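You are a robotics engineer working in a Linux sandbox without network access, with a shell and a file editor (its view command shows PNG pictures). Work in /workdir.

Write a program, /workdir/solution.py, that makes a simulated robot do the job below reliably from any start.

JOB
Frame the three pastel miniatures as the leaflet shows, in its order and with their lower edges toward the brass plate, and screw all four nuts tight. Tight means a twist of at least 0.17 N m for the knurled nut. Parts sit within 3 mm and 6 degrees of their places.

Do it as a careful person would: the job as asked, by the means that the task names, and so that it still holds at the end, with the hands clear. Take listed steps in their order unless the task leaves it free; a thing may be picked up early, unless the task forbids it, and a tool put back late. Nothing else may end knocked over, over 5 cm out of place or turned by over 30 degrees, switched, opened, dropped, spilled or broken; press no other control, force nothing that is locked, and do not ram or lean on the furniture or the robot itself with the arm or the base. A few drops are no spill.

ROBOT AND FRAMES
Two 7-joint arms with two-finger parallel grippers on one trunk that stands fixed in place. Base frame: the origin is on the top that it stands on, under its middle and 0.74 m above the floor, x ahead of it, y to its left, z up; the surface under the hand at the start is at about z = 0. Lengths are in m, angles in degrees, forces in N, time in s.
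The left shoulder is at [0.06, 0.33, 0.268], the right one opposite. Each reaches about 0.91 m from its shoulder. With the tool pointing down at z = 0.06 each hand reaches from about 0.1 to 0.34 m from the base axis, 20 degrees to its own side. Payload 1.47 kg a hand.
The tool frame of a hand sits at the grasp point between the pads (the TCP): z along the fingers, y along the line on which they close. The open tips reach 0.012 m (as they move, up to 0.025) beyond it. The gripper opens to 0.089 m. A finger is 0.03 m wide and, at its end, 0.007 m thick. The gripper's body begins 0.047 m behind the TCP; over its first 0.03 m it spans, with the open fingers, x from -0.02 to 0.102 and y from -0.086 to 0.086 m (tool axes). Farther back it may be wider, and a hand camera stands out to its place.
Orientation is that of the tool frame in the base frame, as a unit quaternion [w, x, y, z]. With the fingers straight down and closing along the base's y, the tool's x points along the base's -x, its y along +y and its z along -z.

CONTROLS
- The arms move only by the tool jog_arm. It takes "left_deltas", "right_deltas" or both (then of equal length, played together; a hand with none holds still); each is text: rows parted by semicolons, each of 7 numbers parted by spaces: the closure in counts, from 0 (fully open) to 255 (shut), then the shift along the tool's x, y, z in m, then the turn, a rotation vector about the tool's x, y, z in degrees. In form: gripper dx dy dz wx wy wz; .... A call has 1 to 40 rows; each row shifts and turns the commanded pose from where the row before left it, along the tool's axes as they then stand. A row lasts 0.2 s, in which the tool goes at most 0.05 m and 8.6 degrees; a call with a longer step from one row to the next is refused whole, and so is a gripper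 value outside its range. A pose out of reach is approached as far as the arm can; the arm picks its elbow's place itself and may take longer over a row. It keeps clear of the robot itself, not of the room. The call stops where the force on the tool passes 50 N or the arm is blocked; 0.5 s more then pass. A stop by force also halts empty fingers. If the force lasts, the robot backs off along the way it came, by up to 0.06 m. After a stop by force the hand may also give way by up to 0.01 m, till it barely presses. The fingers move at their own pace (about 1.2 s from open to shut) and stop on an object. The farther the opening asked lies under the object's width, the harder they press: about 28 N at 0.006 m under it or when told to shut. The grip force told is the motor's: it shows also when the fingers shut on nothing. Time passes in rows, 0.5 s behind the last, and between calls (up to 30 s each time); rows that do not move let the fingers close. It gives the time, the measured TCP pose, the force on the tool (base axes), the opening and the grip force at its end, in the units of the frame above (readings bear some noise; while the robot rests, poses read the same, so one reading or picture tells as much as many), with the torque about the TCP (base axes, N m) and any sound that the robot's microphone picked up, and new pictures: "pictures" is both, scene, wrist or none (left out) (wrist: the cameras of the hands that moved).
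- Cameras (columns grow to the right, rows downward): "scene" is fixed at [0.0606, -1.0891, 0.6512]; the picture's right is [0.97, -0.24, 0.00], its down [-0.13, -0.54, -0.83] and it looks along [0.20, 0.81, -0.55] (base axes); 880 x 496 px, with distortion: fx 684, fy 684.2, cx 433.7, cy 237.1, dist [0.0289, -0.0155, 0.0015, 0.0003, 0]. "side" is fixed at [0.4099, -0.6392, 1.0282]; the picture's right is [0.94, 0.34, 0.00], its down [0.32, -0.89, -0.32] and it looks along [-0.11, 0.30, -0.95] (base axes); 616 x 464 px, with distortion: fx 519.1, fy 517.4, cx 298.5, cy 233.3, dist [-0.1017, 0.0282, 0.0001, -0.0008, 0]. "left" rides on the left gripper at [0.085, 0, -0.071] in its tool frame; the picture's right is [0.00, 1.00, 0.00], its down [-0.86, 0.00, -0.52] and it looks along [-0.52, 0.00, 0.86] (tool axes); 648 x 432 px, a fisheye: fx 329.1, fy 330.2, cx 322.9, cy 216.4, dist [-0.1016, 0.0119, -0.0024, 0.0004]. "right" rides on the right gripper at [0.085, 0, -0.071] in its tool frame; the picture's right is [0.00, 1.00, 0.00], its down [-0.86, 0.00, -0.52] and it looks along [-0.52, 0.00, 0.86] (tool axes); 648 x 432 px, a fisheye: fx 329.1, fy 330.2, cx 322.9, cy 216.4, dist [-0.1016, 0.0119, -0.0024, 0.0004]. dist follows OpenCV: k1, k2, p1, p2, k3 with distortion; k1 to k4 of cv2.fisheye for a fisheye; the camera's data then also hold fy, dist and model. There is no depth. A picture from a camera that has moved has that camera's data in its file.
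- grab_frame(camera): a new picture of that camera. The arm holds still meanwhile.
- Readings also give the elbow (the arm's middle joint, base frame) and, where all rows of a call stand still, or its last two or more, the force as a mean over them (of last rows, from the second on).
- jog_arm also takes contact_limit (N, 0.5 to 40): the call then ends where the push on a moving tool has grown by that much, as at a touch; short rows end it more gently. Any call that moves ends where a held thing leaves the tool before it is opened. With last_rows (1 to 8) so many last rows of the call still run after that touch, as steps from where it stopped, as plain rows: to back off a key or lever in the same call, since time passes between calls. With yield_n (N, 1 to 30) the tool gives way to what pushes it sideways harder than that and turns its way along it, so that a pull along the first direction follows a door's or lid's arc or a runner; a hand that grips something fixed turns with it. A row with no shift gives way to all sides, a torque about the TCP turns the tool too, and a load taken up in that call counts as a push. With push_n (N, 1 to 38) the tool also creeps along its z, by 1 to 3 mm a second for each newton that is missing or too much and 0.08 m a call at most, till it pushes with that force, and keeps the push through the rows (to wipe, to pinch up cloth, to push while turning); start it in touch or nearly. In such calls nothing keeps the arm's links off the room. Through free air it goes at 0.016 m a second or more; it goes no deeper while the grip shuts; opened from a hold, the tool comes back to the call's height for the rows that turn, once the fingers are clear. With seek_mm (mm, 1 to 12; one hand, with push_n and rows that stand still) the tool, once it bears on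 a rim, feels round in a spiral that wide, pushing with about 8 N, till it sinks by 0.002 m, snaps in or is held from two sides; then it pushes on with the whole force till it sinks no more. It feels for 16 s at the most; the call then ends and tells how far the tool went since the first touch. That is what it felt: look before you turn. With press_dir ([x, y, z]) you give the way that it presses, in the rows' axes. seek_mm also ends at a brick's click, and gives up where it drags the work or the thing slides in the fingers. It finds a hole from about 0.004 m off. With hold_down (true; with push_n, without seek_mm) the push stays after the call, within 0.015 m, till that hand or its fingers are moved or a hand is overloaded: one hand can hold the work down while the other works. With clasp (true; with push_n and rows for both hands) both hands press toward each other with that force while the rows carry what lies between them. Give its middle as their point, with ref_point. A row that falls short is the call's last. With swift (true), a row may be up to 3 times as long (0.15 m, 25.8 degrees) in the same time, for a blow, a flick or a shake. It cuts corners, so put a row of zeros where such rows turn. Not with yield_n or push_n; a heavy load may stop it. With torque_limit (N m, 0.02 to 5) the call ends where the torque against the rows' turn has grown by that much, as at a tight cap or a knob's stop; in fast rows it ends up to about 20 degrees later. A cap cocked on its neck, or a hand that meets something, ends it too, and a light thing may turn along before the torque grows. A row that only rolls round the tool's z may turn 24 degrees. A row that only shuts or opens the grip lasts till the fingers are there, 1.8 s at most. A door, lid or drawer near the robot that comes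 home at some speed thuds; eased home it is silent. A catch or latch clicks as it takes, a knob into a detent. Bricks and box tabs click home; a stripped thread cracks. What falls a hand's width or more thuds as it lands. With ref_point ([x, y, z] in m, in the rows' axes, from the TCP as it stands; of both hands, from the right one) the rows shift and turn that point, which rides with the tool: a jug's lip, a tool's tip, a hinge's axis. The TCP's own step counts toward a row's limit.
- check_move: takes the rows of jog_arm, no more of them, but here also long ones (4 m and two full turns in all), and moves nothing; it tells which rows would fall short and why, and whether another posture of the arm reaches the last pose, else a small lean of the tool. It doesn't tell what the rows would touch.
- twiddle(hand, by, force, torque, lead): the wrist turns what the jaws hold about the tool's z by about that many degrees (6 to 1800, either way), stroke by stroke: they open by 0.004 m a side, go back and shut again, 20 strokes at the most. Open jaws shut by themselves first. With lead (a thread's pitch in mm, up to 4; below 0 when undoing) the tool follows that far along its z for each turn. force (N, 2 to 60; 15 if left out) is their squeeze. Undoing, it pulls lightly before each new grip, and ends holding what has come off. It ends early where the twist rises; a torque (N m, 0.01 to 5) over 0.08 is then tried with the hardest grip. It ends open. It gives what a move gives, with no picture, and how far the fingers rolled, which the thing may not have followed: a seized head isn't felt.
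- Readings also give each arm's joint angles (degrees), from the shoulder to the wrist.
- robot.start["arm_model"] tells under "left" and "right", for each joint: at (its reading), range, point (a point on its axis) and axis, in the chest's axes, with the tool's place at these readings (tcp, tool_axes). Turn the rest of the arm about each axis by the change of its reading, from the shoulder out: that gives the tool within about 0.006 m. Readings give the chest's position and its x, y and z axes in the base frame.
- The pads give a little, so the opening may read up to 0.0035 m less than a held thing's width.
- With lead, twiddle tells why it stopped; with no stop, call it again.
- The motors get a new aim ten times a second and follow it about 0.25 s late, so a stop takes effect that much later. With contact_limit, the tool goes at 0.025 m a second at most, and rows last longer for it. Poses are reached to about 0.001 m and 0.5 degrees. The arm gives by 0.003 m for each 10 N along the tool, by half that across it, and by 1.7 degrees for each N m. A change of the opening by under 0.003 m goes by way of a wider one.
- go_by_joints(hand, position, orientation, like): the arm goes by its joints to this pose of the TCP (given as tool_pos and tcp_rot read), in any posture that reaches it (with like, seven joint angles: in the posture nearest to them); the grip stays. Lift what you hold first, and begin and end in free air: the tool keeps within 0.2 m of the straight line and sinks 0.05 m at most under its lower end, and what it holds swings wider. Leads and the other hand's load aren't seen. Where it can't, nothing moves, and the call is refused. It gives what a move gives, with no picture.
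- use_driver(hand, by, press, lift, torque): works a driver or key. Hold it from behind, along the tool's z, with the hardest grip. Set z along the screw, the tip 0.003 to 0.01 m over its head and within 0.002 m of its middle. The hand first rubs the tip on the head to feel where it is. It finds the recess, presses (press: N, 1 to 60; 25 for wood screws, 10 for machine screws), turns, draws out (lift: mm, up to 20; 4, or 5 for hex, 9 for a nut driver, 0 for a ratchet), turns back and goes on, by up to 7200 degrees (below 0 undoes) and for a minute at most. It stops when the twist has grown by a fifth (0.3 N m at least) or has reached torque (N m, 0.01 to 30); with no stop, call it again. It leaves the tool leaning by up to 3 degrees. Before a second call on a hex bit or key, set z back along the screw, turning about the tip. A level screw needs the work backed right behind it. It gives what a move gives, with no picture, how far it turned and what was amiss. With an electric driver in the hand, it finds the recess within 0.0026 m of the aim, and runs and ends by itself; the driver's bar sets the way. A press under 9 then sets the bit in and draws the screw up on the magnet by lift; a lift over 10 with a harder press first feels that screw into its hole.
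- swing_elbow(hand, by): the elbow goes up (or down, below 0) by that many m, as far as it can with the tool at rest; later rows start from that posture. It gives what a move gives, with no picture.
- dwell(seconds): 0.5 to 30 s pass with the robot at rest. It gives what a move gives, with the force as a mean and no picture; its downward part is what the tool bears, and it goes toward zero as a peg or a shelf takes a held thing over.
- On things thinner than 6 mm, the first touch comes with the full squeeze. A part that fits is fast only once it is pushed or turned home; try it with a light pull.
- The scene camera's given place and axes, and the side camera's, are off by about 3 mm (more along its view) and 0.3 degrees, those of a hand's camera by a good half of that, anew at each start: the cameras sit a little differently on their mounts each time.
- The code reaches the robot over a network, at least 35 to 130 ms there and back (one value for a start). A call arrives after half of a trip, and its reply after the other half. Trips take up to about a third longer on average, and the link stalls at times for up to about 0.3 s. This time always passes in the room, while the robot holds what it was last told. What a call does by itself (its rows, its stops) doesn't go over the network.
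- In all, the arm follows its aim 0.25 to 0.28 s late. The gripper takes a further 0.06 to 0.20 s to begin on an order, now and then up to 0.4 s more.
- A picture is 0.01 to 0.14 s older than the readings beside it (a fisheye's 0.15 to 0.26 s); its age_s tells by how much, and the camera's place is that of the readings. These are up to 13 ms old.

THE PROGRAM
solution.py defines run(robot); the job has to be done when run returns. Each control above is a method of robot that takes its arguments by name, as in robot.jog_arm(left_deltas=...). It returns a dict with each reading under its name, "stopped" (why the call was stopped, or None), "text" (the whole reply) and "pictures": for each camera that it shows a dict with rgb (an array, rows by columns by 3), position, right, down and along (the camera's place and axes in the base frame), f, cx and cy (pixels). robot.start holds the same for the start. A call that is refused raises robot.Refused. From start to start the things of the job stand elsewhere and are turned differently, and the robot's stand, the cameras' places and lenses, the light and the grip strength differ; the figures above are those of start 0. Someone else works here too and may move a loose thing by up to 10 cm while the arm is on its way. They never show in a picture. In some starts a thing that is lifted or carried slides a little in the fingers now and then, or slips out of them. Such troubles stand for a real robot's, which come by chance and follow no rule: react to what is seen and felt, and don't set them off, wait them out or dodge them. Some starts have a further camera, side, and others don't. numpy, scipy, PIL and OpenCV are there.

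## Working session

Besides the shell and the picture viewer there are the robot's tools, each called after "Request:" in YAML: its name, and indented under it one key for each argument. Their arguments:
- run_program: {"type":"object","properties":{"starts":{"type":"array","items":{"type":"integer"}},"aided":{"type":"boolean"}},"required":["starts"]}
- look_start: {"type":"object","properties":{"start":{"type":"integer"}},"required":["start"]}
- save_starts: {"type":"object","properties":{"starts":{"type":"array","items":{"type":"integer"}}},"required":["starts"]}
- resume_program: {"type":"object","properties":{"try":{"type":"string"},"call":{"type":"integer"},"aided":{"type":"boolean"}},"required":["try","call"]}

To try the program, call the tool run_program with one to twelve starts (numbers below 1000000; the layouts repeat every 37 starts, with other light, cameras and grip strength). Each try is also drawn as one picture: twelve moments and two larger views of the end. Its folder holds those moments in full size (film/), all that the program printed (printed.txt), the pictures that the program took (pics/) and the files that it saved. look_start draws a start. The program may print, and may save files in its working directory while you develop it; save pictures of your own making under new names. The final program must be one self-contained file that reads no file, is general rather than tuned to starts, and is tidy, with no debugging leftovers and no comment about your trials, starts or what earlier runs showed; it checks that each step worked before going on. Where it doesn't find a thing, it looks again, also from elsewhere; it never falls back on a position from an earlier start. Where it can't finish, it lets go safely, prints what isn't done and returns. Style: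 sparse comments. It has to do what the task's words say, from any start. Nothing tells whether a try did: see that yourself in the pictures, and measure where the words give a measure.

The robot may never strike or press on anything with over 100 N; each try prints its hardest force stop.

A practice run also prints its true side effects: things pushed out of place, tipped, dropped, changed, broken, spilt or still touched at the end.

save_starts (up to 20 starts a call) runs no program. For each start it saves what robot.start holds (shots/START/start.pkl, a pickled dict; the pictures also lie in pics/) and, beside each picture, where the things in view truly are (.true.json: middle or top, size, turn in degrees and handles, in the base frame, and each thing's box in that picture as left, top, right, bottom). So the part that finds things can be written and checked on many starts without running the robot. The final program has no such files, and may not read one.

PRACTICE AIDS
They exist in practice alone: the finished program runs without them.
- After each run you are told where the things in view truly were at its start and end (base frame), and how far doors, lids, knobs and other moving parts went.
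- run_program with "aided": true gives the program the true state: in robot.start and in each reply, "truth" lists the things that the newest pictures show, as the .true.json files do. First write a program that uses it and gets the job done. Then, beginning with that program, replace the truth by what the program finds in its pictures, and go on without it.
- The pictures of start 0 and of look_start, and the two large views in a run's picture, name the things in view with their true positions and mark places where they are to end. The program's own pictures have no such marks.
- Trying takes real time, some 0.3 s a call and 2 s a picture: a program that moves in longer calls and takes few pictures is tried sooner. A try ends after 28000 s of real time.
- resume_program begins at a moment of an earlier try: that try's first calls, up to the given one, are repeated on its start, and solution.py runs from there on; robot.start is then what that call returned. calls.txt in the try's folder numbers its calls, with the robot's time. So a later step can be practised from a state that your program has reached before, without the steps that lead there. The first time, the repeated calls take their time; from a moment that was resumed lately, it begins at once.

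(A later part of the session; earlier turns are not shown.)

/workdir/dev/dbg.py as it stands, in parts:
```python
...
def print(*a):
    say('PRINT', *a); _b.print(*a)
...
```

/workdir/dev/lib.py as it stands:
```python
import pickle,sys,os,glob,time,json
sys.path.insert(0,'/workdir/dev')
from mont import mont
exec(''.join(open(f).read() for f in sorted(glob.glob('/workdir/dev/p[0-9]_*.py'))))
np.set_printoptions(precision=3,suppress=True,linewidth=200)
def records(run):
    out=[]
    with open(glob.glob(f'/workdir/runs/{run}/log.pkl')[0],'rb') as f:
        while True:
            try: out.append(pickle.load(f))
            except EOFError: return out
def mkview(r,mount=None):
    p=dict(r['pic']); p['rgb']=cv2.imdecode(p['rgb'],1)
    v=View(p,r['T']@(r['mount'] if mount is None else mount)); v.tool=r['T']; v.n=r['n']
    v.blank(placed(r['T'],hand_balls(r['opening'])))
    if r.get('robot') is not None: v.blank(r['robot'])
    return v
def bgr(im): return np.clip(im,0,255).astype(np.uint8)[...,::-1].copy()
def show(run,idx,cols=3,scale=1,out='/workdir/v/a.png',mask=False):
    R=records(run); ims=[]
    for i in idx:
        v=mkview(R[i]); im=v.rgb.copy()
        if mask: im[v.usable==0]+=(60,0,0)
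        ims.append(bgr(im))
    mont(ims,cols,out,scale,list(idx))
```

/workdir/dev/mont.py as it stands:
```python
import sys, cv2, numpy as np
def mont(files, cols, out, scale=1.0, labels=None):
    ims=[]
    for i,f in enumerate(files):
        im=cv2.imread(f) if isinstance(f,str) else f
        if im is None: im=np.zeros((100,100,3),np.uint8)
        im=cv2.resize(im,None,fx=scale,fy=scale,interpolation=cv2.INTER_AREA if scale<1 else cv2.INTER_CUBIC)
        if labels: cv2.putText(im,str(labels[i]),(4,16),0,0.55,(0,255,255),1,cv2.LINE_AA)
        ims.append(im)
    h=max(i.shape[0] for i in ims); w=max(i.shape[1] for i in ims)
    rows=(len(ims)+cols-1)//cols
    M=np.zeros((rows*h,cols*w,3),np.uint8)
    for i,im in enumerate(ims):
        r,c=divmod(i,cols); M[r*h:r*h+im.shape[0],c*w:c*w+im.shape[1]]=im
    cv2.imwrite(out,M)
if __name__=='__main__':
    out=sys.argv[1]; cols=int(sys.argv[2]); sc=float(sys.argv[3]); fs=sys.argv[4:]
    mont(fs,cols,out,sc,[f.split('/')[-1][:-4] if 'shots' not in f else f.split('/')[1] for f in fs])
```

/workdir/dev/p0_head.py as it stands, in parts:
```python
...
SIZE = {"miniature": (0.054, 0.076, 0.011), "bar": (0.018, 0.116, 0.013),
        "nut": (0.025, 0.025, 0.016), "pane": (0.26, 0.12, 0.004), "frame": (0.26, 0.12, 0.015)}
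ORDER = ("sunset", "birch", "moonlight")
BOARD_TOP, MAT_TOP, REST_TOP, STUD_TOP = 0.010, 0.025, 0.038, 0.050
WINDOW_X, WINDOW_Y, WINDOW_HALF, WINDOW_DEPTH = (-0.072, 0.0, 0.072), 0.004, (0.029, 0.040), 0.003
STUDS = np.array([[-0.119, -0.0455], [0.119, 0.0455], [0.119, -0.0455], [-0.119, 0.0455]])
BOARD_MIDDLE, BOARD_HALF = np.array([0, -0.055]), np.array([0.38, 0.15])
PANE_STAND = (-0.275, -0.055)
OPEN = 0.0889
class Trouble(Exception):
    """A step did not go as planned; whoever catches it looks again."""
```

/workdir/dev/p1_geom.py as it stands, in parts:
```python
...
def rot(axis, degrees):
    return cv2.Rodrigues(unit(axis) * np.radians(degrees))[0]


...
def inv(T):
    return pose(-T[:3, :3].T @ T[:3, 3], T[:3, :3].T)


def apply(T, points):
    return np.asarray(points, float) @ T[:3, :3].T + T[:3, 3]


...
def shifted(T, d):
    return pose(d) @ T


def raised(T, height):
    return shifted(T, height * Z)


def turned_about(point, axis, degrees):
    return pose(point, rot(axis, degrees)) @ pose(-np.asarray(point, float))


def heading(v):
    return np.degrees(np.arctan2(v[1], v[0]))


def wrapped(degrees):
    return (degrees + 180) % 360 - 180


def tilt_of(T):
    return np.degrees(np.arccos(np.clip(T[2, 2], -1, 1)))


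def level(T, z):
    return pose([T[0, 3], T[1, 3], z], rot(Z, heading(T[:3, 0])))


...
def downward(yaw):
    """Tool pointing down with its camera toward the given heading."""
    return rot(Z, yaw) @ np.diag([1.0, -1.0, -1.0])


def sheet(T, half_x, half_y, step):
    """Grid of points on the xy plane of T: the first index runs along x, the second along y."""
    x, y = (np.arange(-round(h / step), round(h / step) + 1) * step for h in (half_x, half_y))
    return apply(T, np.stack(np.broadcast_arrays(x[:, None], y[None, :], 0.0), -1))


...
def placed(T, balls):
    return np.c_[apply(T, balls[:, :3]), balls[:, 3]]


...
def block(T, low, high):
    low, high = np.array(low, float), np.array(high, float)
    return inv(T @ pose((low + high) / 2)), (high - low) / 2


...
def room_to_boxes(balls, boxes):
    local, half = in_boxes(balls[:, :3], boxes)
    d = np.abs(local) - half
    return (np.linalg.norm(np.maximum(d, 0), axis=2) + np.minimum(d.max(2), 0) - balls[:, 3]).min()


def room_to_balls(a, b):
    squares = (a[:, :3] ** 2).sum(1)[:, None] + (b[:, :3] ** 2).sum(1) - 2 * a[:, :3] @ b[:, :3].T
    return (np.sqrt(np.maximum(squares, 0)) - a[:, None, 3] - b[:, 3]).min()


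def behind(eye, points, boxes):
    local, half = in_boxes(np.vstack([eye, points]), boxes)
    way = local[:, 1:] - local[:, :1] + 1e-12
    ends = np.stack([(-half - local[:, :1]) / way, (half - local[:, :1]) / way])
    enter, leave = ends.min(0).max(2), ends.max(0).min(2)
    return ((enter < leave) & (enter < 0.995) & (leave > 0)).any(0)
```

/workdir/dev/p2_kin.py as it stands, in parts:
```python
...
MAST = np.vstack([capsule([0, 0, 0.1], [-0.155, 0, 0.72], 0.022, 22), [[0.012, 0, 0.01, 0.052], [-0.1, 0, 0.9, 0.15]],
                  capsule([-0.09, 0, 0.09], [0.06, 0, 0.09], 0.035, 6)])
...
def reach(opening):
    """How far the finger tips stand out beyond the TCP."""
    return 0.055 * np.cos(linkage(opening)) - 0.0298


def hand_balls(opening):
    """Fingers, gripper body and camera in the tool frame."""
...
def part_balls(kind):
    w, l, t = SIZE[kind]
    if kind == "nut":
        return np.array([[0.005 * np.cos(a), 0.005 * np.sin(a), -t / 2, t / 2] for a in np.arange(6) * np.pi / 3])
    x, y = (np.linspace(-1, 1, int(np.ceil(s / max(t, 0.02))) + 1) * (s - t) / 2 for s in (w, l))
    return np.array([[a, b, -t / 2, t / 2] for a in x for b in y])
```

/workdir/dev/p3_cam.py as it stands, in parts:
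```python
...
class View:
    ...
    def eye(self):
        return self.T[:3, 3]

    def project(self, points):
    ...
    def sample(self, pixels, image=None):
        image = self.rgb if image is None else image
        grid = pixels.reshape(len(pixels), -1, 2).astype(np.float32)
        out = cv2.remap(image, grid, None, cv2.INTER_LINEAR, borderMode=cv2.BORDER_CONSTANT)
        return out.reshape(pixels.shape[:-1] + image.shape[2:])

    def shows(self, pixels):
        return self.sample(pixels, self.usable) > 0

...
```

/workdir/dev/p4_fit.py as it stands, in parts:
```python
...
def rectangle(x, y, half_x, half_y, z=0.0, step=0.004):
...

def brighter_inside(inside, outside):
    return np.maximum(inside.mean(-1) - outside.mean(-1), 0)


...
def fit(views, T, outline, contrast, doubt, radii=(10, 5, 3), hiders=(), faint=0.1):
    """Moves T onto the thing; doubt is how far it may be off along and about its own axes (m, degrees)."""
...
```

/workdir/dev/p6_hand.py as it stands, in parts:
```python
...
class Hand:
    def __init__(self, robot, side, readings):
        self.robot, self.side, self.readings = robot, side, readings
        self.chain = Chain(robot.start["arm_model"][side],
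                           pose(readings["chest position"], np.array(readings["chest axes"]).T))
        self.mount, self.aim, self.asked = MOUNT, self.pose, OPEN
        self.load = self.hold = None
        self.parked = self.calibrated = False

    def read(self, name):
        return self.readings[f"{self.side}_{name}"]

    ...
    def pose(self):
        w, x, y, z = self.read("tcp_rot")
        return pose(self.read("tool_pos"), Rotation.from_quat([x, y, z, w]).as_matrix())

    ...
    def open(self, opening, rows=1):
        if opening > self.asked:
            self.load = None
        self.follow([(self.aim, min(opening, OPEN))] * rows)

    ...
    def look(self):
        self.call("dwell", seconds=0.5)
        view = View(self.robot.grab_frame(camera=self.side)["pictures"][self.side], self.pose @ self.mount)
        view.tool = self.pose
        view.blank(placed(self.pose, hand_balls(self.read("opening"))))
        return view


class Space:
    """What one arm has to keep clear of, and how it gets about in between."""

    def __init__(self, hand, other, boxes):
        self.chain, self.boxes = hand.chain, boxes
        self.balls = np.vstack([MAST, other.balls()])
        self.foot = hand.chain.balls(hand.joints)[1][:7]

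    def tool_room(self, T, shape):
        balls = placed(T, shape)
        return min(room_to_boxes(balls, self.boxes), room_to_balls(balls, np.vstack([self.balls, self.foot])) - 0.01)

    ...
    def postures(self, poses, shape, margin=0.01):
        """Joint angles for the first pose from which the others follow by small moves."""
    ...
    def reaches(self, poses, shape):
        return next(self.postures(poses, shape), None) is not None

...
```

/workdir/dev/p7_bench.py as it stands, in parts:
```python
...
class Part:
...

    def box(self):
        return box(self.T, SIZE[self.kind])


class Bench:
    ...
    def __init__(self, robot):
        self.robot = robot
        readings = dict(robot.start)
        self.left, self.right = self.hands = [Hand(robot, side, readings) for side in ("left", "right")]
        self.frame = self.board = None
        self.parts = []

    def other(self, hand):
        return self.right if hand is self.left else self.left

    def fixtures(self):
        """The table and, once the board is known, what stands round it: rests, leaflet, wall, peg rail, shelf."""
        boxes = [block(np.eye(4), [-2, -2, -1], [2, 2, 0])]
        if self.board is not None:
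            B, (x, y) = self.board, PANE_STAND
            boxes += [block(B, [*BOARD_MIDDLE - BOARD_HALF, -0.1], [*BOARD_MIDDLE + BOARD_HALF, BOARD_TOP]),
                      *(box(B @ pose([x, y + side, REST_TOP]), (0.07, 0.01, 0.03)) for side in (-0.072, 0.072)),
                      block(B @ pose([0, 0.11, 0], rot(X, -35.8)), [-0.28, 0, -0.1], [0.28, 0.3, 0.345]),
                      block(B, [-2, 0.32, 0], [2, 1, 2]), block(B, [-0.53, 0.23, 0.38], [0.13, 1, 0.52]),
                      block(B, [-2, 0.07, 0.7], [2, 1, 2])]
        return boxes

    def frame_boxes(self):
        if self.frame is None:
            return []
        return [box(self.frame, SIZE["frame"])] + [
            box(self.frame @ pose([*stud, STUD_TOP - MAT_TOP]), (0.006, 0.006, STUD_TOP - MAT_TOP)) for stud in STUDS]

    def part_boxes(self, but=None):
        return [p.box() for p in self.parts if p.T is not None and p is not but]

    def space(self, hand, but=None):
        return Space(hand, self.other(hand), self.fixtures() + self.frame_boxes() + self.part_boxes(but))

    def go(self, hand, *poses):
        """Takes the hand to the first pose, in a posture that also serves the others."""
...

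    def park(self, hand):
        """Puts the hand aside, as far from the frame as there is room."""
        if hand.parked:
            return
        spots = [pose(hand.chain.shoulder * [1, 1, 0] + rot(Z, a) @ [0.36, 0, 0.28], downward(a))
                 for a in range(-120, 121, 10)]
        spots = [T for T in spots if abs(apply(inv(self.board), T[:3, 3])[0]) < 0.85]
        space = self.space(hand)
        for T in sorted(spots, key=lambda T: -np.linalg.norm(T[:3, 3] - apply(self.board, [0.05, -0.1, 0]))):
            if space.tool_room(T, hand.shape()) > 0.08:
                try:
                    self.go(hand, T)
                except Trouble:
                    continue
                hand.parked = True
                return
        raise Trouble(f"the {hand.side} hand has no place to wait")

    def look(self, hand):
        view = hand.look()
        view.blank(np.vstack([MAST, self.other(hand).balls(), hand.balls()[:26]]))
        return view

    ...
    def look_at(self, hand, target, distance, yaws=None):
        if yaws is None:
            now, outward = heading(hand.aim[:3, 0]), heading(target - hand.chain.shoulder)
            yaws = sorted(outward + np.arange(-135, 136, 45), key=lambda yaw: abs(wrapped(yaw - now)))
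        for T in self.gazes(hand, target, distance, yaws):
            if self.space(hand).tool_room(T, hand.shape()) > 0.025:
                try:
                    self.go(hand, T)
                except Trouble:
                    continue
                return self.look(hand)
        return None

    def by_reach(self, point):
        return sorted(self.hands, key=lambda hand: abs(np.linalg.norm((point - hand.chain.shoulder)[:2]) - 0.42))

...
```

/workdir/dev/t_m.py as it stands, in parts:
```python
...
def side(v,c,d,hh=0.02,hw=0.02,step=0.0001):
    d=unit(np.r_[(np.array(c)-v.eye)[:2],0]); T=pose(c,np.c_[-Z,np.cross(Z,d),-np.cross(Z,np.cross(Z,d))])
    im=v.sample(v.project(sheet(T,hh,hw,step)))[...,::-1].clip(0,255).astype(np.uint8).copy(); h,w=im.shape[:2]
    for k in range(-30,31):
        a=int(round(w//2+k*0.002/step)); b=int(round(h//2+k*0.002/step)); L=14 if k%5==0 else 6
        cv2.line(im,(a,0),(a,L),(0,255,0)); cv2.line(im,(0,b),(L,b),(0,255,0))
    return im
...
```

View /workdir/v/a.png

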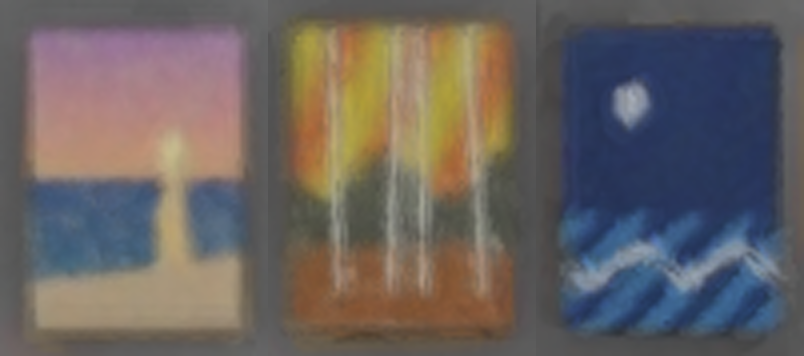

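```bash
cd /workdir/dev; 
cat > p5_parts.py <<'E'


# ---------------------------------------------------------------- finding the loose parts
# Redness, yellowness and lightness against the grey board, in bands from a part's upper edge to its lower.
LOOKS = {"sunset": [[0.21, 0.24, 0.26, 0.26, 0.21, -0.12, -0.17, -0.10, 0.10, 0.11],
                    [-0.08, 0.02, 0.14, 0.25, 0.28, -0.19, -0.22, -0.07, 0.22, 0.23],
                    [0.26, 0.30, 0.31, 0.33, 0.31, -0.01, 0.01, 0.10, 0.29, 0.29]],
         "birch": [[0.19, 0.18, 0.20, 0.20, 0.13, 0.03, 0.03, 0.24, 0.30, 0.38],
                   [0.57, 0.59, 0.63, 0.60, 0.40, 0.18, 0.14, 0.37, 0.45, 0.56],
                   [0.16, 0.18, 0.18, 0.16, 0.09, -0.01, -0.07, 0.00, -0.03, -0.16]],
         "moonlight": [[-0.24, -0.24, -0.21, -0.24, -0.25, -0.26, -0.36, -0.23, -0.28, -0.39],
                       [-0.55, -0.56, -0.50, -0.56, -0.59, -0.59, -0.56, -0.33, -0.42, -0.58],
                       [-0.45, -0.44, -0.36, -0.47, -0.50, -0.49, -0.28, 0.02, -0.10, -0.30]],
         "bar": [[0.25], [0.30], [-0.75]], "nut": [[0.17], [0.78], [0.1]]}
PLAY = np.array([0.12, 0.2, 0.7])


def kind_of(name):
    return "miniature" if name in ORDER else name


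def tints(rgb):
    r, g, b = np.moveaxis(np.log(rgb + 6), -1, 0)
    return np.stack([r - g, (r + g) / 2 - b, (r + g + b) / 3], -1)


def expected_tints(name, y):
    bands = np.array(LOOKS[name]).T
    return bands[np.clip(((0.5 - y / SIZE[kind_of(name)][1]) * len(bands)).astype(int), 0, len(bands) - 1)]


def unlike(seen, expected):
    return np.sqrt((((seen - expected) / PLAY) ** 2).sum(-1))


def probes(name):
    """Pairs of points just inside and just outside a part's outline."""
    if name == "nut":
        ring = np.array([rot(Z, a) @ X for a in range(0, 360, 20)])
        return 0.008 * ring, 0.022 * ring
    edges = rectangle(0, 0, *np.array(SIZE[kind_of(name)][:2]) / 2, step=0.003 if name == "bar" else 0.006)
    if name == "bar":
        edges = edges[(edges[:, 2, 0] == 0) | (np.arange(len(edges)) % 3 == 0)]
    return edges[:, 0] - 0.004 * edges[:, 2], edges[:, 0] + 0.007 * edges[:, 2]


def spot_parts(image, shown, ground, name):
    """Places on a map of tints where the part shows: (score, place, yaw), the best first."""
    step = np.linalg.norm(ground[1, 0, :2] - ground[0, 0, :2])
    inner, outer = probes(name)
    wanted = expected_tints(name, inner[:, 1])
    near = np.min([unlike(image, band) for band in np.unique(wanted, axis=0)], 0) < 1.1
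    plain = np.minimum(unlike(image, [0, 0, -0.1]), unlike(image, [0.095, 0.22, 0])) < 0.5
    size = round((0.035 if name in ORDER else 0.012) / step)
    cells = np.argwhere((cv2.blur((near & shown & ~plain).astype(np.float32), (size, size)) > 0.4) & shown)
    cells = cells[::len(cells) // 2500 + 1]
    best, turn = np.full(len(cells), -1.0), np.zeros(len(cells))
    for yaw in {"nut": [0], "bar": range(0, 180, 5)}.get(name, range(0, 360, 8)):
        sides = [tuple(np.moveaxis(np.clip(cells[:, None] + np.round(p @ rot(Z, -yaw) / step).astype(int)[:, :2], 0,
                                           np.array(shown.shape) - 1), -1, 0)) for p in (inner, outer)]
        inside, outside = (unlike(image[side], wanted) for side in sides)
        fits = np.clip(1.6 - inside, -0.5, 1) * shown[sides[0]]
        stands_out = np.clip(outside - inside, -0.5, 0.6) / 0.6 * shown[sides[0]] * shown[sides[1]]
        score = np.minimum(fits.mean(1), 1.25 * stands_out.mean(1))
        turn, best = np.where(score > best, yaw, turn), np.maximum(score, best)
    found = []
    for i in np.argsort(-best):
        if best[i] < 0.3:
            break
        place = ground[tuple(cells[i])]
        if all(np.linalg.norm(place - other[1]) > (0.02 if name == "nut" else 0.035) for other in found):
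            found.append((best[i], place, turn[i]))
    return found
E
cat > /tmp/a.py <<'E'
exec(open('dev/lib.py').read())
def ground_of(B,pts):
    d=np.abs(apply(inv(B),pts)[...,:2]-BOARD_MIDDLE)-BOARD_HALF
    return BOARD_TOP*np.clip(0.5-d.max(-1)/0.04,0,1)
def chart(v,B,F):
    h=v.eye[2]; g=sheet(pose([*v.eye[:2],0]),1.1*h,1.1*h,0.003); gz=ground_of(B,g); g[...,2]=gz+0.011
    px=v.project(g); loc=apply(inv(B),g)
    shown=v.shows(px)&(np.linalg.norm((g-v.eye)[...,:2],axis=-1)<1.1*h)&(loc[...,1]<0.3)
    boxes=[box(raised(F,0.002),np.add(SIZE['frame'],0.006)),block(B @ pose([0, 0.11, 0], rot(X, -35.8)), [-0.28, 0, -0.1], [0.28, 0.3, 0.345])]
    shown&=~behind(v.eye,g.reshape(-1,3),boxes).reshape(shown.shape)
    im=tints(v.sample(px))
    ref=np.median((im-(gz<0.005)[...,None]*[0.095,0.22,0.05])[shown],0)
    return (im-ref).astype(np.float32),shown,g
ims=[]
for run in ('008_start11','008_start27'):
  R=records(run)
  for r in R:
    v=mkview(r,R[-1]['mount'] if r['side']==R[-1]['side'] else None); F=R[-1]['frame']; B=level(F,0)
    t=time.time(); im,sh,g=chart(v,B,F); o=[]
    for n in LOOKS:
        for sc,p,y in spot_parts(im,sh,g,n):
            key={'bar':'spacer','nut':'knurled'}.get(n,n)
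            c=[(np.linalg.norm(np.array(t_['centre'][:2])-p[:2]),t_['yaw']) for t_ in r['truth'] if key in t_['name']]
            d,yw=min(c) if c else (1,0)
            dy=wrapped(y-yw) if n in ORDER else wrapped(2*(y-yw))/2 if n=='bar' else 0
            o.append('%s %.2f %s'%(n[:3],sc,'%.0f/%.0f'%(d*1000,dy) if d<0.02 else 'X%.0f'%(d*1000)))
    print(r['n'],'%.1fs'%(time.time()-t),' | '.join(o))
E
cd ..; python3 /tmp/a.py
```

```text
0 0.4s bar 0.55 X176 | bar 0.49 X204 | bar 0.43 X150 | bar 0.30 X132
1 1.2s moo 0.69 2/3 | moo 0.34 X34 | bar 0.90 1/2 | bar 0.49 X36 | bar 0.47 X38 | nut 0.91 5/0
2 1.0s 
3 1.2s bar 0.95 2/2 | bar 0.57 X140 | bar 0.54 X125 | bar 0.48 X165 | bar 0.47 X119 | bar 0.44 X38 | bar 0.43 X36 | nut 0.99 1/0 | nut 0.51 5/0
4 1.3s moo 0.70 2/3 | bar 0.53 X247 | bar 0.49 X216 | bar 0.40 X284
5 3.0s bar 0.77 2/-2 | bar 0.58 X34 | bar 0.52 4/2 | bar 0.46 X497 | bar 0.43 X38 | bar 0.37 X533 | bar 0.31 X196 | bar 0.31 X463 | nut 1.00 1/0 | nut 1.00 3/0 | nut 0.90 2/0
6 3.1s sun 0.87 2/-5 | sun 0.35 X39 | bar 0.67 4/2 | bar 0.42 X222 | bar 0.38 X38 | bar 0.37 X240 | bar 0.32 X33 | nut 0.81 1/0
7 0.9s bar 0.79 3/2 | bar 0.66 X218 | bar 0.57 X184 | bar 0.52 X249 | bar 0.50 X37 | bar 0.39 X37 | bar 0.37 X160 | bar 0.36 X282
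8 2.1s moo 0.67 2/3 | moo 0.32 X37 | bar 0.49 X316 | bar 0.44 X350 | bar 0.36 X283 | nut 0.90 3/0
9 0.4s bar 0.56 5/2 | bar 0.49 X35 | bar 0.37 X40
10 0.8s moo 0.32 3/3 | bar 0.90 2/2 | bar 0.47 X162 | bar 0.42 X38 | bar 0.40 X37 | bar 0.35 X190 | nut 1.00 3/0
11 0.6s bar 0.50 X248 | bar 0.46 X282
12 2.5s moo 0.59 0/3 | bar 0.44 X579 | bar 0.40 X589 | bar 0.32 X556
13 3.1s moo 0.61 2/3 | bar 0.78 X782 | bar 0.67 X610 | bar 0.66 X641 | bar 0.66 X726 | bar 0.62 X815 | bar 0.56 X693 | bar 0.49 X572 | bar 0.48 X728 | bar 0.47 X766 | bar 0.41 X416 | bar 0.41 X478 | bar 0.39 X444 | bar 0.38 X600 | bar 0.36 X550 | bar 0.35 X646 | bar 0.35 X687 | bar 0.35 X547 | bar 0.34 X850 | bar 0.32 X702 | bar 0.30 X554
14 2.1s sun 0.54 1/3 | sun 0.35 X42 | bar 0.70 X300 | bar 0.63 X301 | bar 0.63 X326 | bar 0.59 X313 | bar 0.54 X342 | bar 0.44 X308 | bar 0.41 X353 | bar 0.40 X351 | bar 0.37 X334 | bar 0.34 X365 | bar 0.31 X355 | bar 0.30 X359 | nut 0.96 3/0 | nut 0.62 4/0
0 0.8s bar 0.48 X266 | bar 0.43 X290 | bar 0.33 X330
1 1.1s bar 0.50 X355 | bar 0.46 X323 | bar 0.30 X388 | nut 0.70 7/0
2 0.6s bar 0.43 X302 | bar 0.41 X333 | nut 0.34 X110
3 1.0s bir 0.40 3/5 | bar 0.74 1/2 | bar 0.53 X349 | bar 0.48 X321 | bar 0.43 X380 | bar 0.38 X38 | bar 0.30 X36 | nut 0.49 2/0 | nut 0.49 8/0
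4 0.4s 
5 1.3s bir 0.45 3/-3 | nut 0.55 8/0
6 2.5s 
7 0.7s bar 0.54 X249 | bar 0.46 X282 | bar 0.38 X234 | nut 0.99 5/0
8 2.3s bar 0.37 X345 | nut 0.59 11/0
9 0.2s 
10 0.8s bar 0.78 3/2 | bar 0.44 X46 | bar 0.44 X234 | bar 0.33 X37 | bar 0.32 X251 | nut 0.99 2/0 | nut 0.36 3/0
11 0.5s bar 0.41 X309
12 2.5s moo 0.73 1/-1 | bar 0.90 5/-3 | bar 0.71 X387 | bar 0.59 X492 | bar 0.56 X404 | bar 0.55 X452 | bar 0.51 X41 | bar 0.51 X426 | bar 0.50 X376 | bar 0.44 X33 | bar 0.43 X441 | bar 0.41 X473 | bar 0.37 X515 | bar 0.37 X500 | bar 0.37 X539 | bar 0.35 X424 | bar 0.34 X433 | bar 0.33 X418 | bar 0.31 X373 | nut 0.71 5/0 | nut 0.70 2/0
13 2.2s sun 0.68 2/2 | sun 0.34 X51 | moo 0.75 1/-1 | moo 0.36 X35 | bar 0.92 9/4 | bar 0.67 X376 | bar 0.63 X398 | bar 0.63 X412 | bar 0.58 X380 | bar 0.55 X366 | bar 0.53 X46 | bar 0.53 X367 | bar 0.52 X29 | bar 0.52 X374 | bar 0.48 X411 | bar 0.44 X397 | bar 0.40 X418 | bar 0.39 X417 | bar 0.39 X416 | bar 0.39 X385 | bar 0.36 X165 | bar 0.35 X410 | bar 0.34 X412 | bar 0.33 X437 | bar 0.33 X447 | bar 0.32 X453 | bar 0.32 X449 | bar 0.31 X419 | bar 0.30 X434
14 1.6s sun 0.78 3/-6 | sun 0.39 X44 | bar 0.87 12/-1 | bar 0.50 X24 | bar 0.50 X48 | nut 0.44 1/0
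```

```bash
cd /workdir/dev; 
python3 - <<'E'
s=open('p7_bench.py').read()
s=s.replace('''    def box(self):
        return box(self.T, SIZE[self.kind])
''','''    def box(self, margin=0.0):
        return box(self.T, np.add(SIZE[self.kind], [2 * margin, 2 * margin, 0]))
''')
s=s.replace('''        return [p.box() for p in self.parts if p.T is not None and p is not but]
''','''        return [p.box(0 if p.seat is not None else 0.002) for p in self.parts if p.T is not None and p is not but]
''')
s=s.replace('''    def space(self, hand, but=None):''','''    def off_board(self, points):
        """How far each point lies outside the board's two pairs of edges."""
        return np.abs(apply(inv(self.board), points)[..., :2] - BOARD_MIDDLE) - BOARD_HALF

    def resting(self, kind, middle, yaw, slack=0.005):
        """The poses a part can have with its middle over this point: flat, or propped on an edge of the board."""
        w, l, t = SIZE[kind]
        R, off = rot(Z, yaw), self.off_board(middle)
        sides = np.sign(apply(inv(self.board), middle)[:2] - BOARD_MIDDLE)
        poses = [pose([*middle[:2], BOARD_TOP + t], R)] if off.max() < slack else []
        free = False
        for axis in (0, 1):
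            out = sides[axis] * self.board[:3, axis]
            extent = w / 2 if kind == "nut" else (abs(out @ R[:, 0]) * w + abs(out @ R[:, 1]) * l) / 2
            free |= off[axis] > extent - slack
            if -slack < off[axis] < extent + slack and off[1 - axis] < extent:
                d = np.clip(off[axis] - (0.004 if kind == "nut" else 0.001), 0.001, extent)
                lean = np.arcsin(BOARD_TOP / (d + extent))
                tilted = rot(np.cross(Z, out), np.degrees(lean)) @ R
                height = BOARD_TOP - d * np.tan(lean) + t / 2 * np.cos(lean)
                poses.append(pose([*middle[:2], height] + tilted[:, 2] * t / 2, tilted))
        return poses + ([pose([*middle[:2], t], R)] if free or not poses else [])

    def space(self, hand, but=None):''')
open('p7_bench.py','w').write(s)
E
cat > p8_handle.py <<'E'


# ---------------------------------------------------------------- picking up and putting down

class Grip:
    def __init__(self, kind, yaw, pitch, slide, height, corner):
        w, l, t = SIZE[kind]
        lengthwise = kind == "miniature" and yaw % 180 == 0
        self.width = l if lengthwise else w
        R = downward(yaw) @ rot(Y, pitch)
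        tips = rot(Z, yaw) @ X * slide * (w if lengthwise else l) + (height - t) * Z
        tips = tips + corner * np.sign(R[2, 0]) * R[:, 0]
        self.T = pose(tips - reach(self.width) * R[:, 2], R)
        self.upright = pitch == 0
        self.cost = abs(pitch) / 15 + 6 * abs(slide) + 120 * height + 20 * corner + 0.8 * lengthwise


def all_grips(kind):
    yaws = {"miniature": (90, 270, 0, 180), "bar": (90, 270), "nut": range(0, 360, 20)}[kind]
    slides = (0,) if kind == "nut" else (0, 0.15, -0.15, 0.3, -0.3)
    grips = [Grip(kind, *way) for way in itertools.product(yaws, (0, 15, -15, 30, -30, 45, -45, 60, -60), slides,
                                                           (0.004, 0.0065), (0, 0.01))
             if way[1] or not way[4]]
    return sorted(grips, key=lambda grip: grip.cost)


GRIPS = {kind: all_grips(kind) for kind in ("miniature", "bar", "nut")}


def backed(T, distance):
    return T @ pose([0, 0, -distance])


def loaded_shape(kind, width, hold):
    return np.vstack([hand_balls(width), placed(hold, part_balls(kind))])


class Pick:
    def __init__(self, hand, grip, opening, grasp, exits):
        self.hand, self.grip, self.opening, self.grasp, self.exits = hand, grip, opening, grasp, exits
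        self.hover = raised(backed(grasp, 0.05), 0.03)


class Handler(Bench):
    CARRY = 0.08

    def approach(self, part, hand, grip, space):
        """How the hand can come in for this grip and get the part out again, if there is room."""
        grasp = part.T @ grip.T
        if space.tool_room(grasp, hand_balls(grip.width)) < 0.001:
            return None
        for opening in np.minimum(grip.width + np.array([0.022, 0.013, 0.008]), OPEN):
            shape = hand_balls(opening)
            if all(space.tool_room(backed(grasp, back), shape) > 0.001 for back in (0, 0.012, 0.025, 0.05)):
                break
        else:
            return None
        laden = loaded_shape(part.kind, grip.width, inv(grip.T))
        for aside in (0, 0.02, -0.02):
            out = raised(shifted(grasp, aside * self.board[:3, 0]), 0.005)
            if all(space.tool_room(raised(out, up), laden) > 0.002 for up in (0.004, 0.012, 0.02, 0.03, 0.045)):
                top = raised(out, self.CARRY + SIZE[part.kind][2] - part.T[2, 3])
                pick = Pick(hand, grip, opening, grasp, [raised(grasp, 0.005), out, top] if aside else [top])
                return pick if space.reaches([pick.hover, grasp, top], shape) else None
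        return None

    def delivery(self, part, hand, hold, width, goals, space):
        """The first goal at which the hand, holding the part so, has room to let go, and how high above it."""
        laden, shape = loaded_shape(part.kind, width, hold), hand_balls(width + 0.005)
        for goal, drop in goals:
            for height in np.arange(0, drop + 1e-4, 0.002):
                T = raised(goal, height) @ inv(hold)
                if space.tool_room(T, shape) > 0.0005:
                    if space.reaches([self.above(part, goal) @ inv(hold), T], laden):
                        return raised(goal, height)
                    break
        return None

    def above(self, part, goal):
        return raised(goal, self.CARRY + SIZE[part.kind][2] - goal[2, 3])

    def free_spots(self, part, hand):
        """Flat, open places within easy reach of this hand and of the one that works at the frame."""
        w, l, t = SIZE[part.kind]
        radius, main = np.hypot(w, l) / 2, self.by_reach(self.frame[:3, 3])[0]
        boxes = self.fixtures()[2:] + self.frame_boxes() + self.part_boxes(part)
        points = sheet(self.board @ pose([0.1, -0.16, 0]), 0.42, 0.22, 0.02).reshape(-1, 3)
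        off = self.off_board(points).max(1)
        points[:, 2] = np.where(off < 0, BOARD_TOP, 0) + t
        spans = [np.linalg.norm((points - h.chain.shoulder)[:, :2], axis=1) for h in (main, hand)]
        good = (np.abs(off) > radius + 0.006) & (spans[0] > 0.27) & (spans[0] < 0.66) & (spans[1] > 0.25)
        spots = []
        for point, span in zip(points[good], np.abs(np.array(spans) - 0.44).max(0)[good]):
            ball = np.array([[*point, radius]])
            room = min(room_to_boxes(ball, boxes), room_to_balls(ball, MAST) - 0.06)
            if room > 0.008:
                spots.append((span - 4 * min(room, 0.035), point))
        return [(pose(point, rot(Z, yaw)), 0.008) for _, point in sorted(spots, key=lambda s: s[0])[:40:4]
                for yaw in range(0, 360, 45)]

    def picks(self, part, seats):
        """Ways to pick the part up, with whether it can go straight to a seat or must be laid down first."""
        main = self.by_reach(self.frame[:3, 3])[0]
        spaces = {hand: self.space(hand, part, alone=True) for hand in self.hands}
        if part.kind != "nut" or tilt_of(part.T) < 5:
            for grip in GRIPS[part.kind]:
                if grip.cost > 3 or (part.kind == "nut" and not grip.upright):
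                    continue
                pick = self.approach(part, main, grip, spaces[main])
                if pick and self.delivery(part, main, inv(grip.T), grip.width, seats, spaces[main]) is not None:
                    yield pick, True
        spots = {hand: self.free_spots(part, hand) for hand in self.hands}
        for grip, hand in itertools.product(GRIPS[part.kind], self.by_reach(part.T[:3, 3])):
            pick = self.approach(part, hand, grip, spaces[hand])
            if pick and self.delivery(part, hand, inv(grip.T), grip.width, spots[hand], spaces[hand]) is not None:
                yield pick, False

    def seats(self, part):
        """Where the part may go, as the frame now lies; turned copies where its symmetry allows."""
        t = SIZE[part.kind][2]
        if part.kind == "miniature":
            places = [pose([WINDOW_X[ORDER.index(part.name)], WINDOW_Y, t - WINDOW_DEPTH])]
        elif part.kind == "bar":
            places = [pose([x, 0, t], rot(Z, yaw)) for x in (STUDS[0, 0], STUDS[1, 0]) for yaw in (0, 180)]
        else:
            places = [pose([*stud, t + STUD_TOP - MAT_TOP], rot(Z, yaw)) for stud in STUDS for yaw in range(0, 360, 45)]
        taken = [p.seat[:2, 3] for p in self.parts if p.kind == part.kind and p.seat is not None and p is not part]
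        return [(self.frame @ T, 0) for T in places if all(np.linalg.norm(T[:2, 3] - at) > 0.02 for at in taken)]
E
python3 - <<'E'
s=open('p7_bench.py').read()
s=s.replace('''    def space(self, hand, but=None):
        return Space(hand, self.other(hand), self.fixtures() + self.frame_boxes() + self.part_boxes(but))
''','''    def space(self, hand, but=None, alone=False):
        """What the hand must avoid; alone supposes the other arm has been parked."""
        other = self.other(hand)
        balls = other.chain.balls(self.parking(other)[0][1])[1] if alone else other.balls()
        return Space(hand, balls, self.fixtures() + self.frame_boxes() + self.part_boxes(but))
''')
a=s.index('    def park(self, hand):'); b=s.index('    def look(self, hand):')
s=s[:a]+'''    def parking(self, hand):
        """Tool poses and joint angles at which the hand can wait, those farthest from the frame first."""
        if hand.waits is None:
            space, middle = Space(hand, MAST, self.fixtures()), apply(self.board, [0.05, -0.1, 0])
            spots = [pose(hand.chain.shoulder * [1, 1, 0] + rot(Z, a) @ [0.36, 0, 0.28], downward(a))
                     for a in range(-120, 121, 10)]
            hand.waits = [(T, q) for T in sorted(spots, key=lambda T: -np.linalg.norm(T[:3, 3] - middle))
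                          if abs(apply(inv(self.board), T[:3, 3])[0]) < 0.85
                          for q in itertools.islice(space.postures([T], hand_balls(OPEN), 0.08), 1)
                          if space.tool_room(T, hand_balls(OPEN)) > 0.08]
        return hand.waits

    def park(self, hand):
        if not hand.parked:
            if not any(self.can_go(hand, T) for T, _ in self.parking(hand)):
                raise Trouble(f"the {hand.side} hand has no place to wait")
            hand.parked = True

    def can_go(self, hand, *poses):
        load = hand.load
        try:
            self.go(hand, *poses)
        except Trouble:
            if hand.load is not load:
                raise
            return False
        return True

'''+s[b:]
s=s.replace('''            if self.space(hand).tool_room(T, hand.shape()) > 0.025:
                try:
                    self.go(hand, T)
                except Trouble:
                    continue
                return self.look(hand)
''','''            if self.space(hand).tool_room(T, hand.shape()) > 0.025 and self.can_go(hand, T):
                return self.look(hand)
''')
open('p7_bench.py','w').write(s)
s=open('p6_hand.py').read()
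s=s.replace('''    def __init__(self, hand, other, boxes):
        self.chain, self.boxes = hand.chain, boxes
        self.balls = np.vstack([MAST, other.balls()])''','''    def __init__(self, hand, balls, boxes):
        self.chain, self.boxes = hand.chain, boxes
        self.balls = np.vstack([MAST, balls])''')
s=s.replace("self.load = self.hold = None","self.load = self.hold = self.waits = None")
open('p6_hand.py','w').write(s)
E
cat > t_plan.py <<'E'
exec(open('/workdir/dev/lib.py').read())
TR=pickle.load(open('/workdir/dev/truth.pkl','rb'))
class Rb:
    Refused=Exception
def truth_pose(b,t):
    n=t['name'].split()[0]; name={'spacer':'bar','knurled':'nut'}.get(n,n); kind=kind_of(name); c=np.array(t['centre']); h=SIZE[kind][2]
    if t['tilt']>80:
        R=rot(Z,t['yaw'])@rot(X,90); return name,pose(c+R[:,2]*h/2,R)
    H=b.resting(kind,c,t['yaw'])
    return name,min(H,key=lambda T:abs(tilt_of(T)-t['tilt'])+1000*abs((T[:3,3]-T[:3,2]*h/2)[2]-c[2]))
def bench(s,cls=None):
    r=Rb(); r.start=pickle.load(open(f'/workdir/shots/{s}/start.pkl','rb')); b=(cls or Handler)(r)
    t=[t for t in TR[s] if 'back' in t['name']][0]; b.frame=pose([*t['centre'][:2],MAT_TOP],rot(Z,t['yaw'])); b.board=level(b.frame,0)
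    b.parts.append(Part('pane','pane',b.board@pose([*PANE_STAND,0.042],rot(Z,90))))
    for t in TR[s]:
        if t['name'].split()[0] in ORDER+('spacer','knurled'):
            name,T=truth_pose(b,t); b.parts.append(Part(kind_of(name),name,T)); b.parts[-1].t=t
    return b
if __name__=='__main__':
  for s in [int(a) for a in sys.argv[1:]] or range(37):
    b=bench(s); o=[]; t0=time.time()
    for kind in ('miniature','bar','nut'):
        if kind=='nut': b.parts[0].T=b.frame@pose([0,0,0.017]); b.parts[0].seat=pose([0,0,0.017])
        for p in [p for p in b.parts if p.kind==kind]:
            dt=abs(tilt_of(p.T)-p.t['tilt']); dz=(p.T[:3,3]-p.T[:3,2]*SIZE[kind][2]/2)[2]-p.t['centre'][2]
            if dt>3 or abs(dz)>0.0015: o.append('[rest %s %.0f/%d %.1f]'%(p.name,tilt_of(p.T),p.t['tilt'],dz*1000))
            seats=b.seats(p); r=next(b.picks(p,seats),None)
            if r is None: o.append(p.name+':NONE')
            elif not r[1] or r[0].grip.cost>0.5 or len(r[0].exits)>1: o.append('%s:%s%s%.1f%s'%(p.name[:3],r[0].hand.side[0],'' if r[1] else 'S',r[0].grip.cost,'x' if len(r[0].exits)>1 else ''))
            p.T=seats[0][0]; p.seat=inv(b.frame)@p.T
    print(s,'%.1fs'%(time.time()-t0),[round(heading(b.parking(h)[0][0][:3,0])) for h in b.hands],' '.join(o),flush=True)
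E
python3 t_plan.py
```

```text
0 1.2s [40, -120] sun:r1.7 nut:rS1.7
1 0.5s [120, -120] 
2 0.8s [40, -120] sun:r1.7
3 0.7s [120, -120] bir:l0.5x
4 2.1s [40, -120] moo:r0.8 [rest nut 31/34 0.7] nut:NONE
5 0.8s [-70, -120] bir:r1.3 bar:r1.7
6 0.7s [120, -120] [rest nut 33/36 0.9] nut:lS0.5
7 0.5s [120, -120] 
8 0.7s [40, -120] bir:r2.6
9 2.4s [40, -120] bar:lS2.8
10 1.8s [120, -120] [rest nut 35/40 0.1] nut:rS3.7
11 4.6s [120, -120] bir:l1.4x moonlight:NONE nut:NONE
12 1.7s [-70, -120] bar:r1.7 [rest nut 37/42 0.3] nut:rS5.0
13 0.4s [40, -120] moo:r0.5x
14 0.7s [120, -120] sun:r1.3 moo:r2.5
15 1.0s [40, -120] [rest nut 37/42 0.3] nut:lS2.5
16 0.7s [40, -120] nut:rS1.7
17 1.4s [120, -120] nut:rS2.5
18 0.6s [40, -120] nut:rS0.5
19 0.6s [120, -120] nut:lS1.7
20 1.1s [40, -120] sun:r2.5 moo:r0.5x [rest nut 31/34 0.7] nut:rS0.5
21 1.8s [40, -120] sun:r2.6
22 0.7s [40, -120] 
23 0.8s [-70, -120] nut:rS0.5
24 0.8s [120, -120] moo:l1.3
25 0.8s [40, -120] sun:r1.4 bir:r0.5x
26 5.4s [-70, -120] sun:r1.3x bar:r1.4 nut:rS1.7
27 3.7s [-70, -120] nut:rS0.5 nut:rS4.8
28 8.1s [-70, -120] bar:NONE bar:r1.4 nut:rS1.7
29 2.5s [40, -120] moo:lS3.5
30 0.7s [40, -120] bir:r1.3
31 4.5s [-70, -120] bar:r1.4 nut:rS1.7
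32 0.7s [120, -120] sun:l1.7
33 0.5s [120, -40] moo:l0.5x
34 1.4s [120, -120] moo:r1.8
35 0.5s [30, -120] 
36 1.5s [40, -120] sun:r1.7 nut:rS1.7
```

```bash
cd /workdir/dev; cat > /tmp/a.py <<'E'
__name__='x'
exec(open('/workdir/dev/t_plan.py').read())
o=[]
for s in range(37):
    b=bench(s); t=[t for t in TR[s] if t['name']=='leaflet'][0]
    o.append([*apply(inv(b.board),t['centre'])[:2]*1000,wrapped(t['yaw']-heading(b.board[:3,0])),t['size'][1]*1000])
    if s in (4,11,28,12):
        print(s,o[-1],[(p.name[:3],(apply(inv(b.board),p.T[:3,3])*1000).round().tolist(),round(wrapped(p.t['yaw']-heading(b.board[:3,0])))) for p in b.parts[1:] if apply(inv(b.board),p.T[:3,3])[1]>0.05 or (s==11 and (p.t['tilt'] or p.name=='moonlight'))])
o=np.array(o); print(o.min(0),o.max(0))
R=records('008_start11'); ims=[]
b=bench(11); n=[p for p in b.parts if p.kind=='nut' and p.t['tilt']>80][0]
for i in (5,14,6,3):
    v=mkview(R[i]); c=v.project(n.T[None,:3,3])[0].astype(int); ims.append(bgr(v.rgb[max(c[1]-30,0):c[1]+30,max(c[0]-30,0):c[0]+30]*1.3))
mont(ims,4,'/workdir/v/a.png',5)
E
python3 /tmp/a.py
```

```text
4 [np.float64(20.000000000000075), np.float64(223.00000000000003), np.float64(1.0), 193.0] [('nut', [265.0, 110.0, 20.0], 22), ('nut', [322.0, 63.0, 26.0], 89)]
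11 [np.float64(-5.000000000000004), np.float64(213.00000000000003), np.float64(0.0), 193.0] [('moo', [-182.0, -43.0, 21.0], 159), ('nut', [167.0, -211.0, 12.0], -180)]
12 [np.float64(-0.7071067811866838), np.float64(210.01071401240455), np.float64(0.0), 193.0] [('nut', [257.0, 108.0, 20.0], 10)]
28 [np.float64(-20.506096654409944), np.float64(208.5965004500315), np.float64(0.0), 193.0] [('bar', [245.0, 88.0, 23.0], 174)]
[-65.761 208.597  -2.    193.   ] [ 62. 224.   2. 193.]
```

View /workdir/v/a.png

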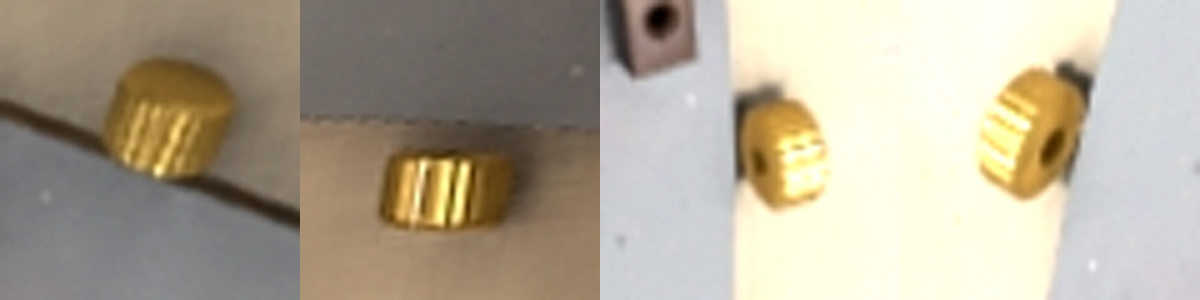

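```bash
cd /workdir/dev; 
python3 - <<'E'
s=open('p8_handle.py').read()
a=s.index('class Grip:'); b=s.index('GRIPS = ')
s=s[:a]+'''class Grip:
    """A way to hold a part: the tool's pose in the part's frame and the width between the pads."""

    def __init__(self, kind, yaw, pitch, slide, height, corner):
        w, l, t = SIZE[kind]
        lengthwise = kind == "miniature" and yaw % 180 == 0
        self.width, self.pitch = l if lengthwise else w, pitch
        R = downward(yaw) @ rot(Y, pitch)
        tips = rot(Z, yaw) @ X * slide * (w if lengthwise else l) + (height - t) * Z
        tips += corner * np.sign(R[2, 0]) * R[:, 0] + (0.005 if abs(pitch) > 60 else 0) * R[:, 2]
        self.T = pose(tips - reach(self.width) * R[:, 2], R)
        self.cost = abs(pitch) / 15 + 6 * abs(slide) + 120 * height + 20 * corner + 0.8 * lengthwise
        # A steeply held nut is let go leaning, and settles by itself.
        self.lean = turned_about(-t / 2 * Z, R[:, 1], -np.sign(pitch) * np.clip(abs(pitch) - 45, 0, 35))


def all_grips(kind):
    yaws = {"miniature": (90, 270, 0, 180), "bar": (90, 270), "nut": range(0, 360, 20)}[kind]
    slides = (0,) if kind == "nut" else (0, 0.15, -0.15, 0.3, -0.3)
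    ways = [way for way in itertools.product(yaws, range(-45, 46, 15), slides, (0.004, 0.0065), (0, 0.01))
            if way[1] or not way[4]]
    if kind == "nut":
        ways += itertools.product(yaws, (60, -60, 75, -75, 90, -90), slides, (0.007,), (0,))
    return sorted((Grip(kind, *way) for way in ways), key=lambda grip: grip.cost)


'''+s[b:]
s=s.replace("for aside in (0, 0.02, -0.02):","for aside in (0, 0.012, -0.012, 0.022, -0.022):")
a=s.index('    def delivery('); b=s.index('    def above(')
s=s[:a]+'''    def delivery(self, part, hold, width, goals, space, drop=0.0):
        """The first goal, raised by drop at most, at which a hand that holds the part so has room to let go."""
        laden = loaded_shape(part.kind, width, hold)
        shape = loaded_shape(part.kind, width + 0.005, hold) if drop else hand_balls(width + 0.005)
        for goal in goals:
            for height in np.arange(0, drop + 1e-4, 0.0015):
                T = raised(goal, height) @ inv(hold)
                if space.tool_room(T, shape) > 0.0005:
                    if space.reaches([self.above(part, goal) @ inv(hold), T], laden):
                        return raised(goal, height)
                    break
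        return None

'''+s[b:]
s=s.replace("return [(pose(point, rot(Z, yaw)), 0.008) for _, point","return [pose(point, rot(Z, yaw)) for _, point")
s=s.replace("(part.kind == \"nut\" and not grip.upright)","(part.kind == \"nut\" and grip.pitch)")
s=s.replace("self.delivery(part, main, inv(grip.T), grip.width, seats, spaces[main])","self.delivery(part, inv(grip.T), grip.width, seats, spaces[main])")
s=s.replace('''            if pick and self.delivery(part, hand, inv(grip.T), grip.width, spots[hand], spaces[hand]) is not None:
''','''            if pick and self.delivery(part, inv(grip.T), grip.width, [T @ grip.lean for T in spots[hand]],
                                      spaces[hand], self.DROP) is not None:
''')
s=s.replace("CARRY = 0.08","CARRY, DROP = 0.08, 0.011")
s=s.replace("return [(self.frame @ T, 0) for T in places","return [self.frame @ T for T in places")
open('p8_handle.py','w').write(s)
s=open('p7_bench.py').read()
s=s.replace('''                      block(B @ pose([0, 0.11, 0], rot(X, -35.8)), [-0.28, 0, -0.1], [0.28, 0.3, 0.345]),
''','''                      self.leaflet_box(),
''')
s=s.replace('''    def frame_boxes(self):''','''    def leaflet_box(self):
        if self.leaflet is None:
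            return block(self.board @ pose([0, 0.105, 0], LEAFLET_SLOPE), [-0.285, 0, -0.3], [0.285, 0.345, 0])
        return block(self.leaflet @ pose(R=LEAFLET_SLOPE), [-0.215, 0, -0.3], [0.215, 0.335, 0.003])

    def frame_boxes(self):''')
s=s.replace("self.frame = self.board = None","self.frame = self.board = self.leaflet = None")
s+='''
    def measure_leaflet(self, views):
        tries = [fit(views, self.board @ pose([x, 0.12, 0]), leaflet_outline, whiter_inside,
                     [0.01, 0.01, 0, 0, 0, 2], (16, 8, 4), faint=0.06) for x in np.linspace(-0.06, 0.06, 7)]
        T, support = max(tries, key=lambda t: t[1])
        if support > 0.6:
            self.leaflet = T
        return T, support
'''
open('p7_bench.py','w').write(s)
s=open('p4_fit.py').read()
s=s.replace('''def brighter_inside(inside, outside):''','''LEAFLET_SLOPE = rot(X, 54.2)
LEAFLET_EDGES = rectangle(0, 0.16, 0.21, 0.16, step=0.006)
LEAFLET_EDGES = LEAFLET_EDGES[LEAFLET_EDGES[:, 0, 1] < 0.16] @ LEAFLET_SLOPE.T


def leaflet_outline(eye):
    return LEAFLET_EDGES


def whiter_inside(inside, outside):
    return np.maximum(inside[..., 2] - outside[..., 2], 0)


def brighter_inside(inside, outside):''')
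open('p4_fit.py','w').write(s)
s=open('t_plan.py').read()
s=s.replace("R=rot(Z,t['yaw'])@rot(X,90); return","R=rot(Z,t['yaw'])@rot(X,90); R=R if R[:,2]@b.board[:3,1]<0 else R@rot(X,180); return")
s=s.replace("p.T=seats[0][0]","p.T=seats[0]")
s=s.replace("    b.parts.append(Part('pane'","    t=[t for t in TR[s] if t['name']=='leaflet'][0]; b.leaflet=pose([*t['centre'][:2],0],rot(Z,t['yaw']))@pose([0,-0.0965,0])\n    b.parts.append(Part('pane'")
open('t_plan.py','w').write(s)
E
python3 t_plan.py 4 11 27 28 12 26
cat > /tmp/a.py <<'E'
__name__='x'
exec(open('/workdir/dev/t_plan.py').read())
for s in (11,27):
    b=bench(s); L=b.leaflet; R=records('008_start%d'%s)
    for sub in (R[:5],R[7:12],R):
        t=time.time(); T,su=b.measure_leaflet([mkview(r,R[-1]['mount'] if r['side']==R[-1]['side'] else None) for r in sub]); E=inv(L)@T; print(E[:3,3]*1000,heading(E[:3,0]),su,time.time()-t)
E
python3 /tmp/a.py
```

```text
4 0.7s [40, -120] moo:r0.8 [rest nut 31/34 0.7] nut:rS1.5
11 1.5s [120, -120] bir:l1.4x moo:l2.2x nut:NONE
27 1.4s [-70, -120] nut:rS0.5 nut:rS4.8
28 3.0s [-70, -120] bar:r1.4 bar:r1.4 nut:rS1.7
12 1.6s [-70, -120] bar:r1.7 [rest nut 37/42 0.3] nut:rS3.7
26 3.4s [-70, -120] sun:r1.3x bar:r1.4 nut:rS1.7
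[9.353 2.679 0.   ] -0.10659187113955405 0.493007 0.4589822292327881
[-20.746   4.864   0.   ] 0.09722071461954267 0.65979904 0.4796292781829834
[-6.397  4.358  0.   ] 0.11318952894414451 0.52213365 1.3919122219085693
[-15.572   4.613   0.   ] -0.47718406305800143 0.84942853 0.48962926864624023
[4.366 4.733 0.   ] -0.25179209466891483 0.5986842 0.5056374073028564
[-12.826   4.535   0.   ] -0.38968472684440586 0.6014223 1.3301548957824707
```

```bash
cd /workdir/dev; sed -i 's/slides, (0.007,), (0,))/slides, (0.007, 0.011), (0,))/' p8_handle.py; python3 t_plan.py 11 27
cat > /tmp/a.py <<'E'
__name__='x'
exec(open('/workdir/dev/t_plan.py').read())
ims=[]
for s in (11,27):
    b=bench(s); L=b.leaflet; R=records('008_start%d'%s)
    for i in (0,3,4,8,11,10):
        v=mkview(R[i],R[-1]['mount'] if R[i]['side']==R[-1]['side'] else None)
        im=bgr(v.rgb); e=apply(L@pose([0,0.0045,0]),LEAFLET_EDGES[:,0])
        for p in v.project(e): cv2.circle(im,tuple(np.int32(p)),1,(0,0,255),-1)
        ims.append(im)
mont(ims,4,'/workdir/v/a.png',0.7)
E
python3 /tmp/a.py
```

```text
11 2.6s [120, -120] bir:l1.4x moo:l2.2x nut:lS6.3
27 2.3s [-70, -120] nut:rS0.5 nut:rS4.8
```

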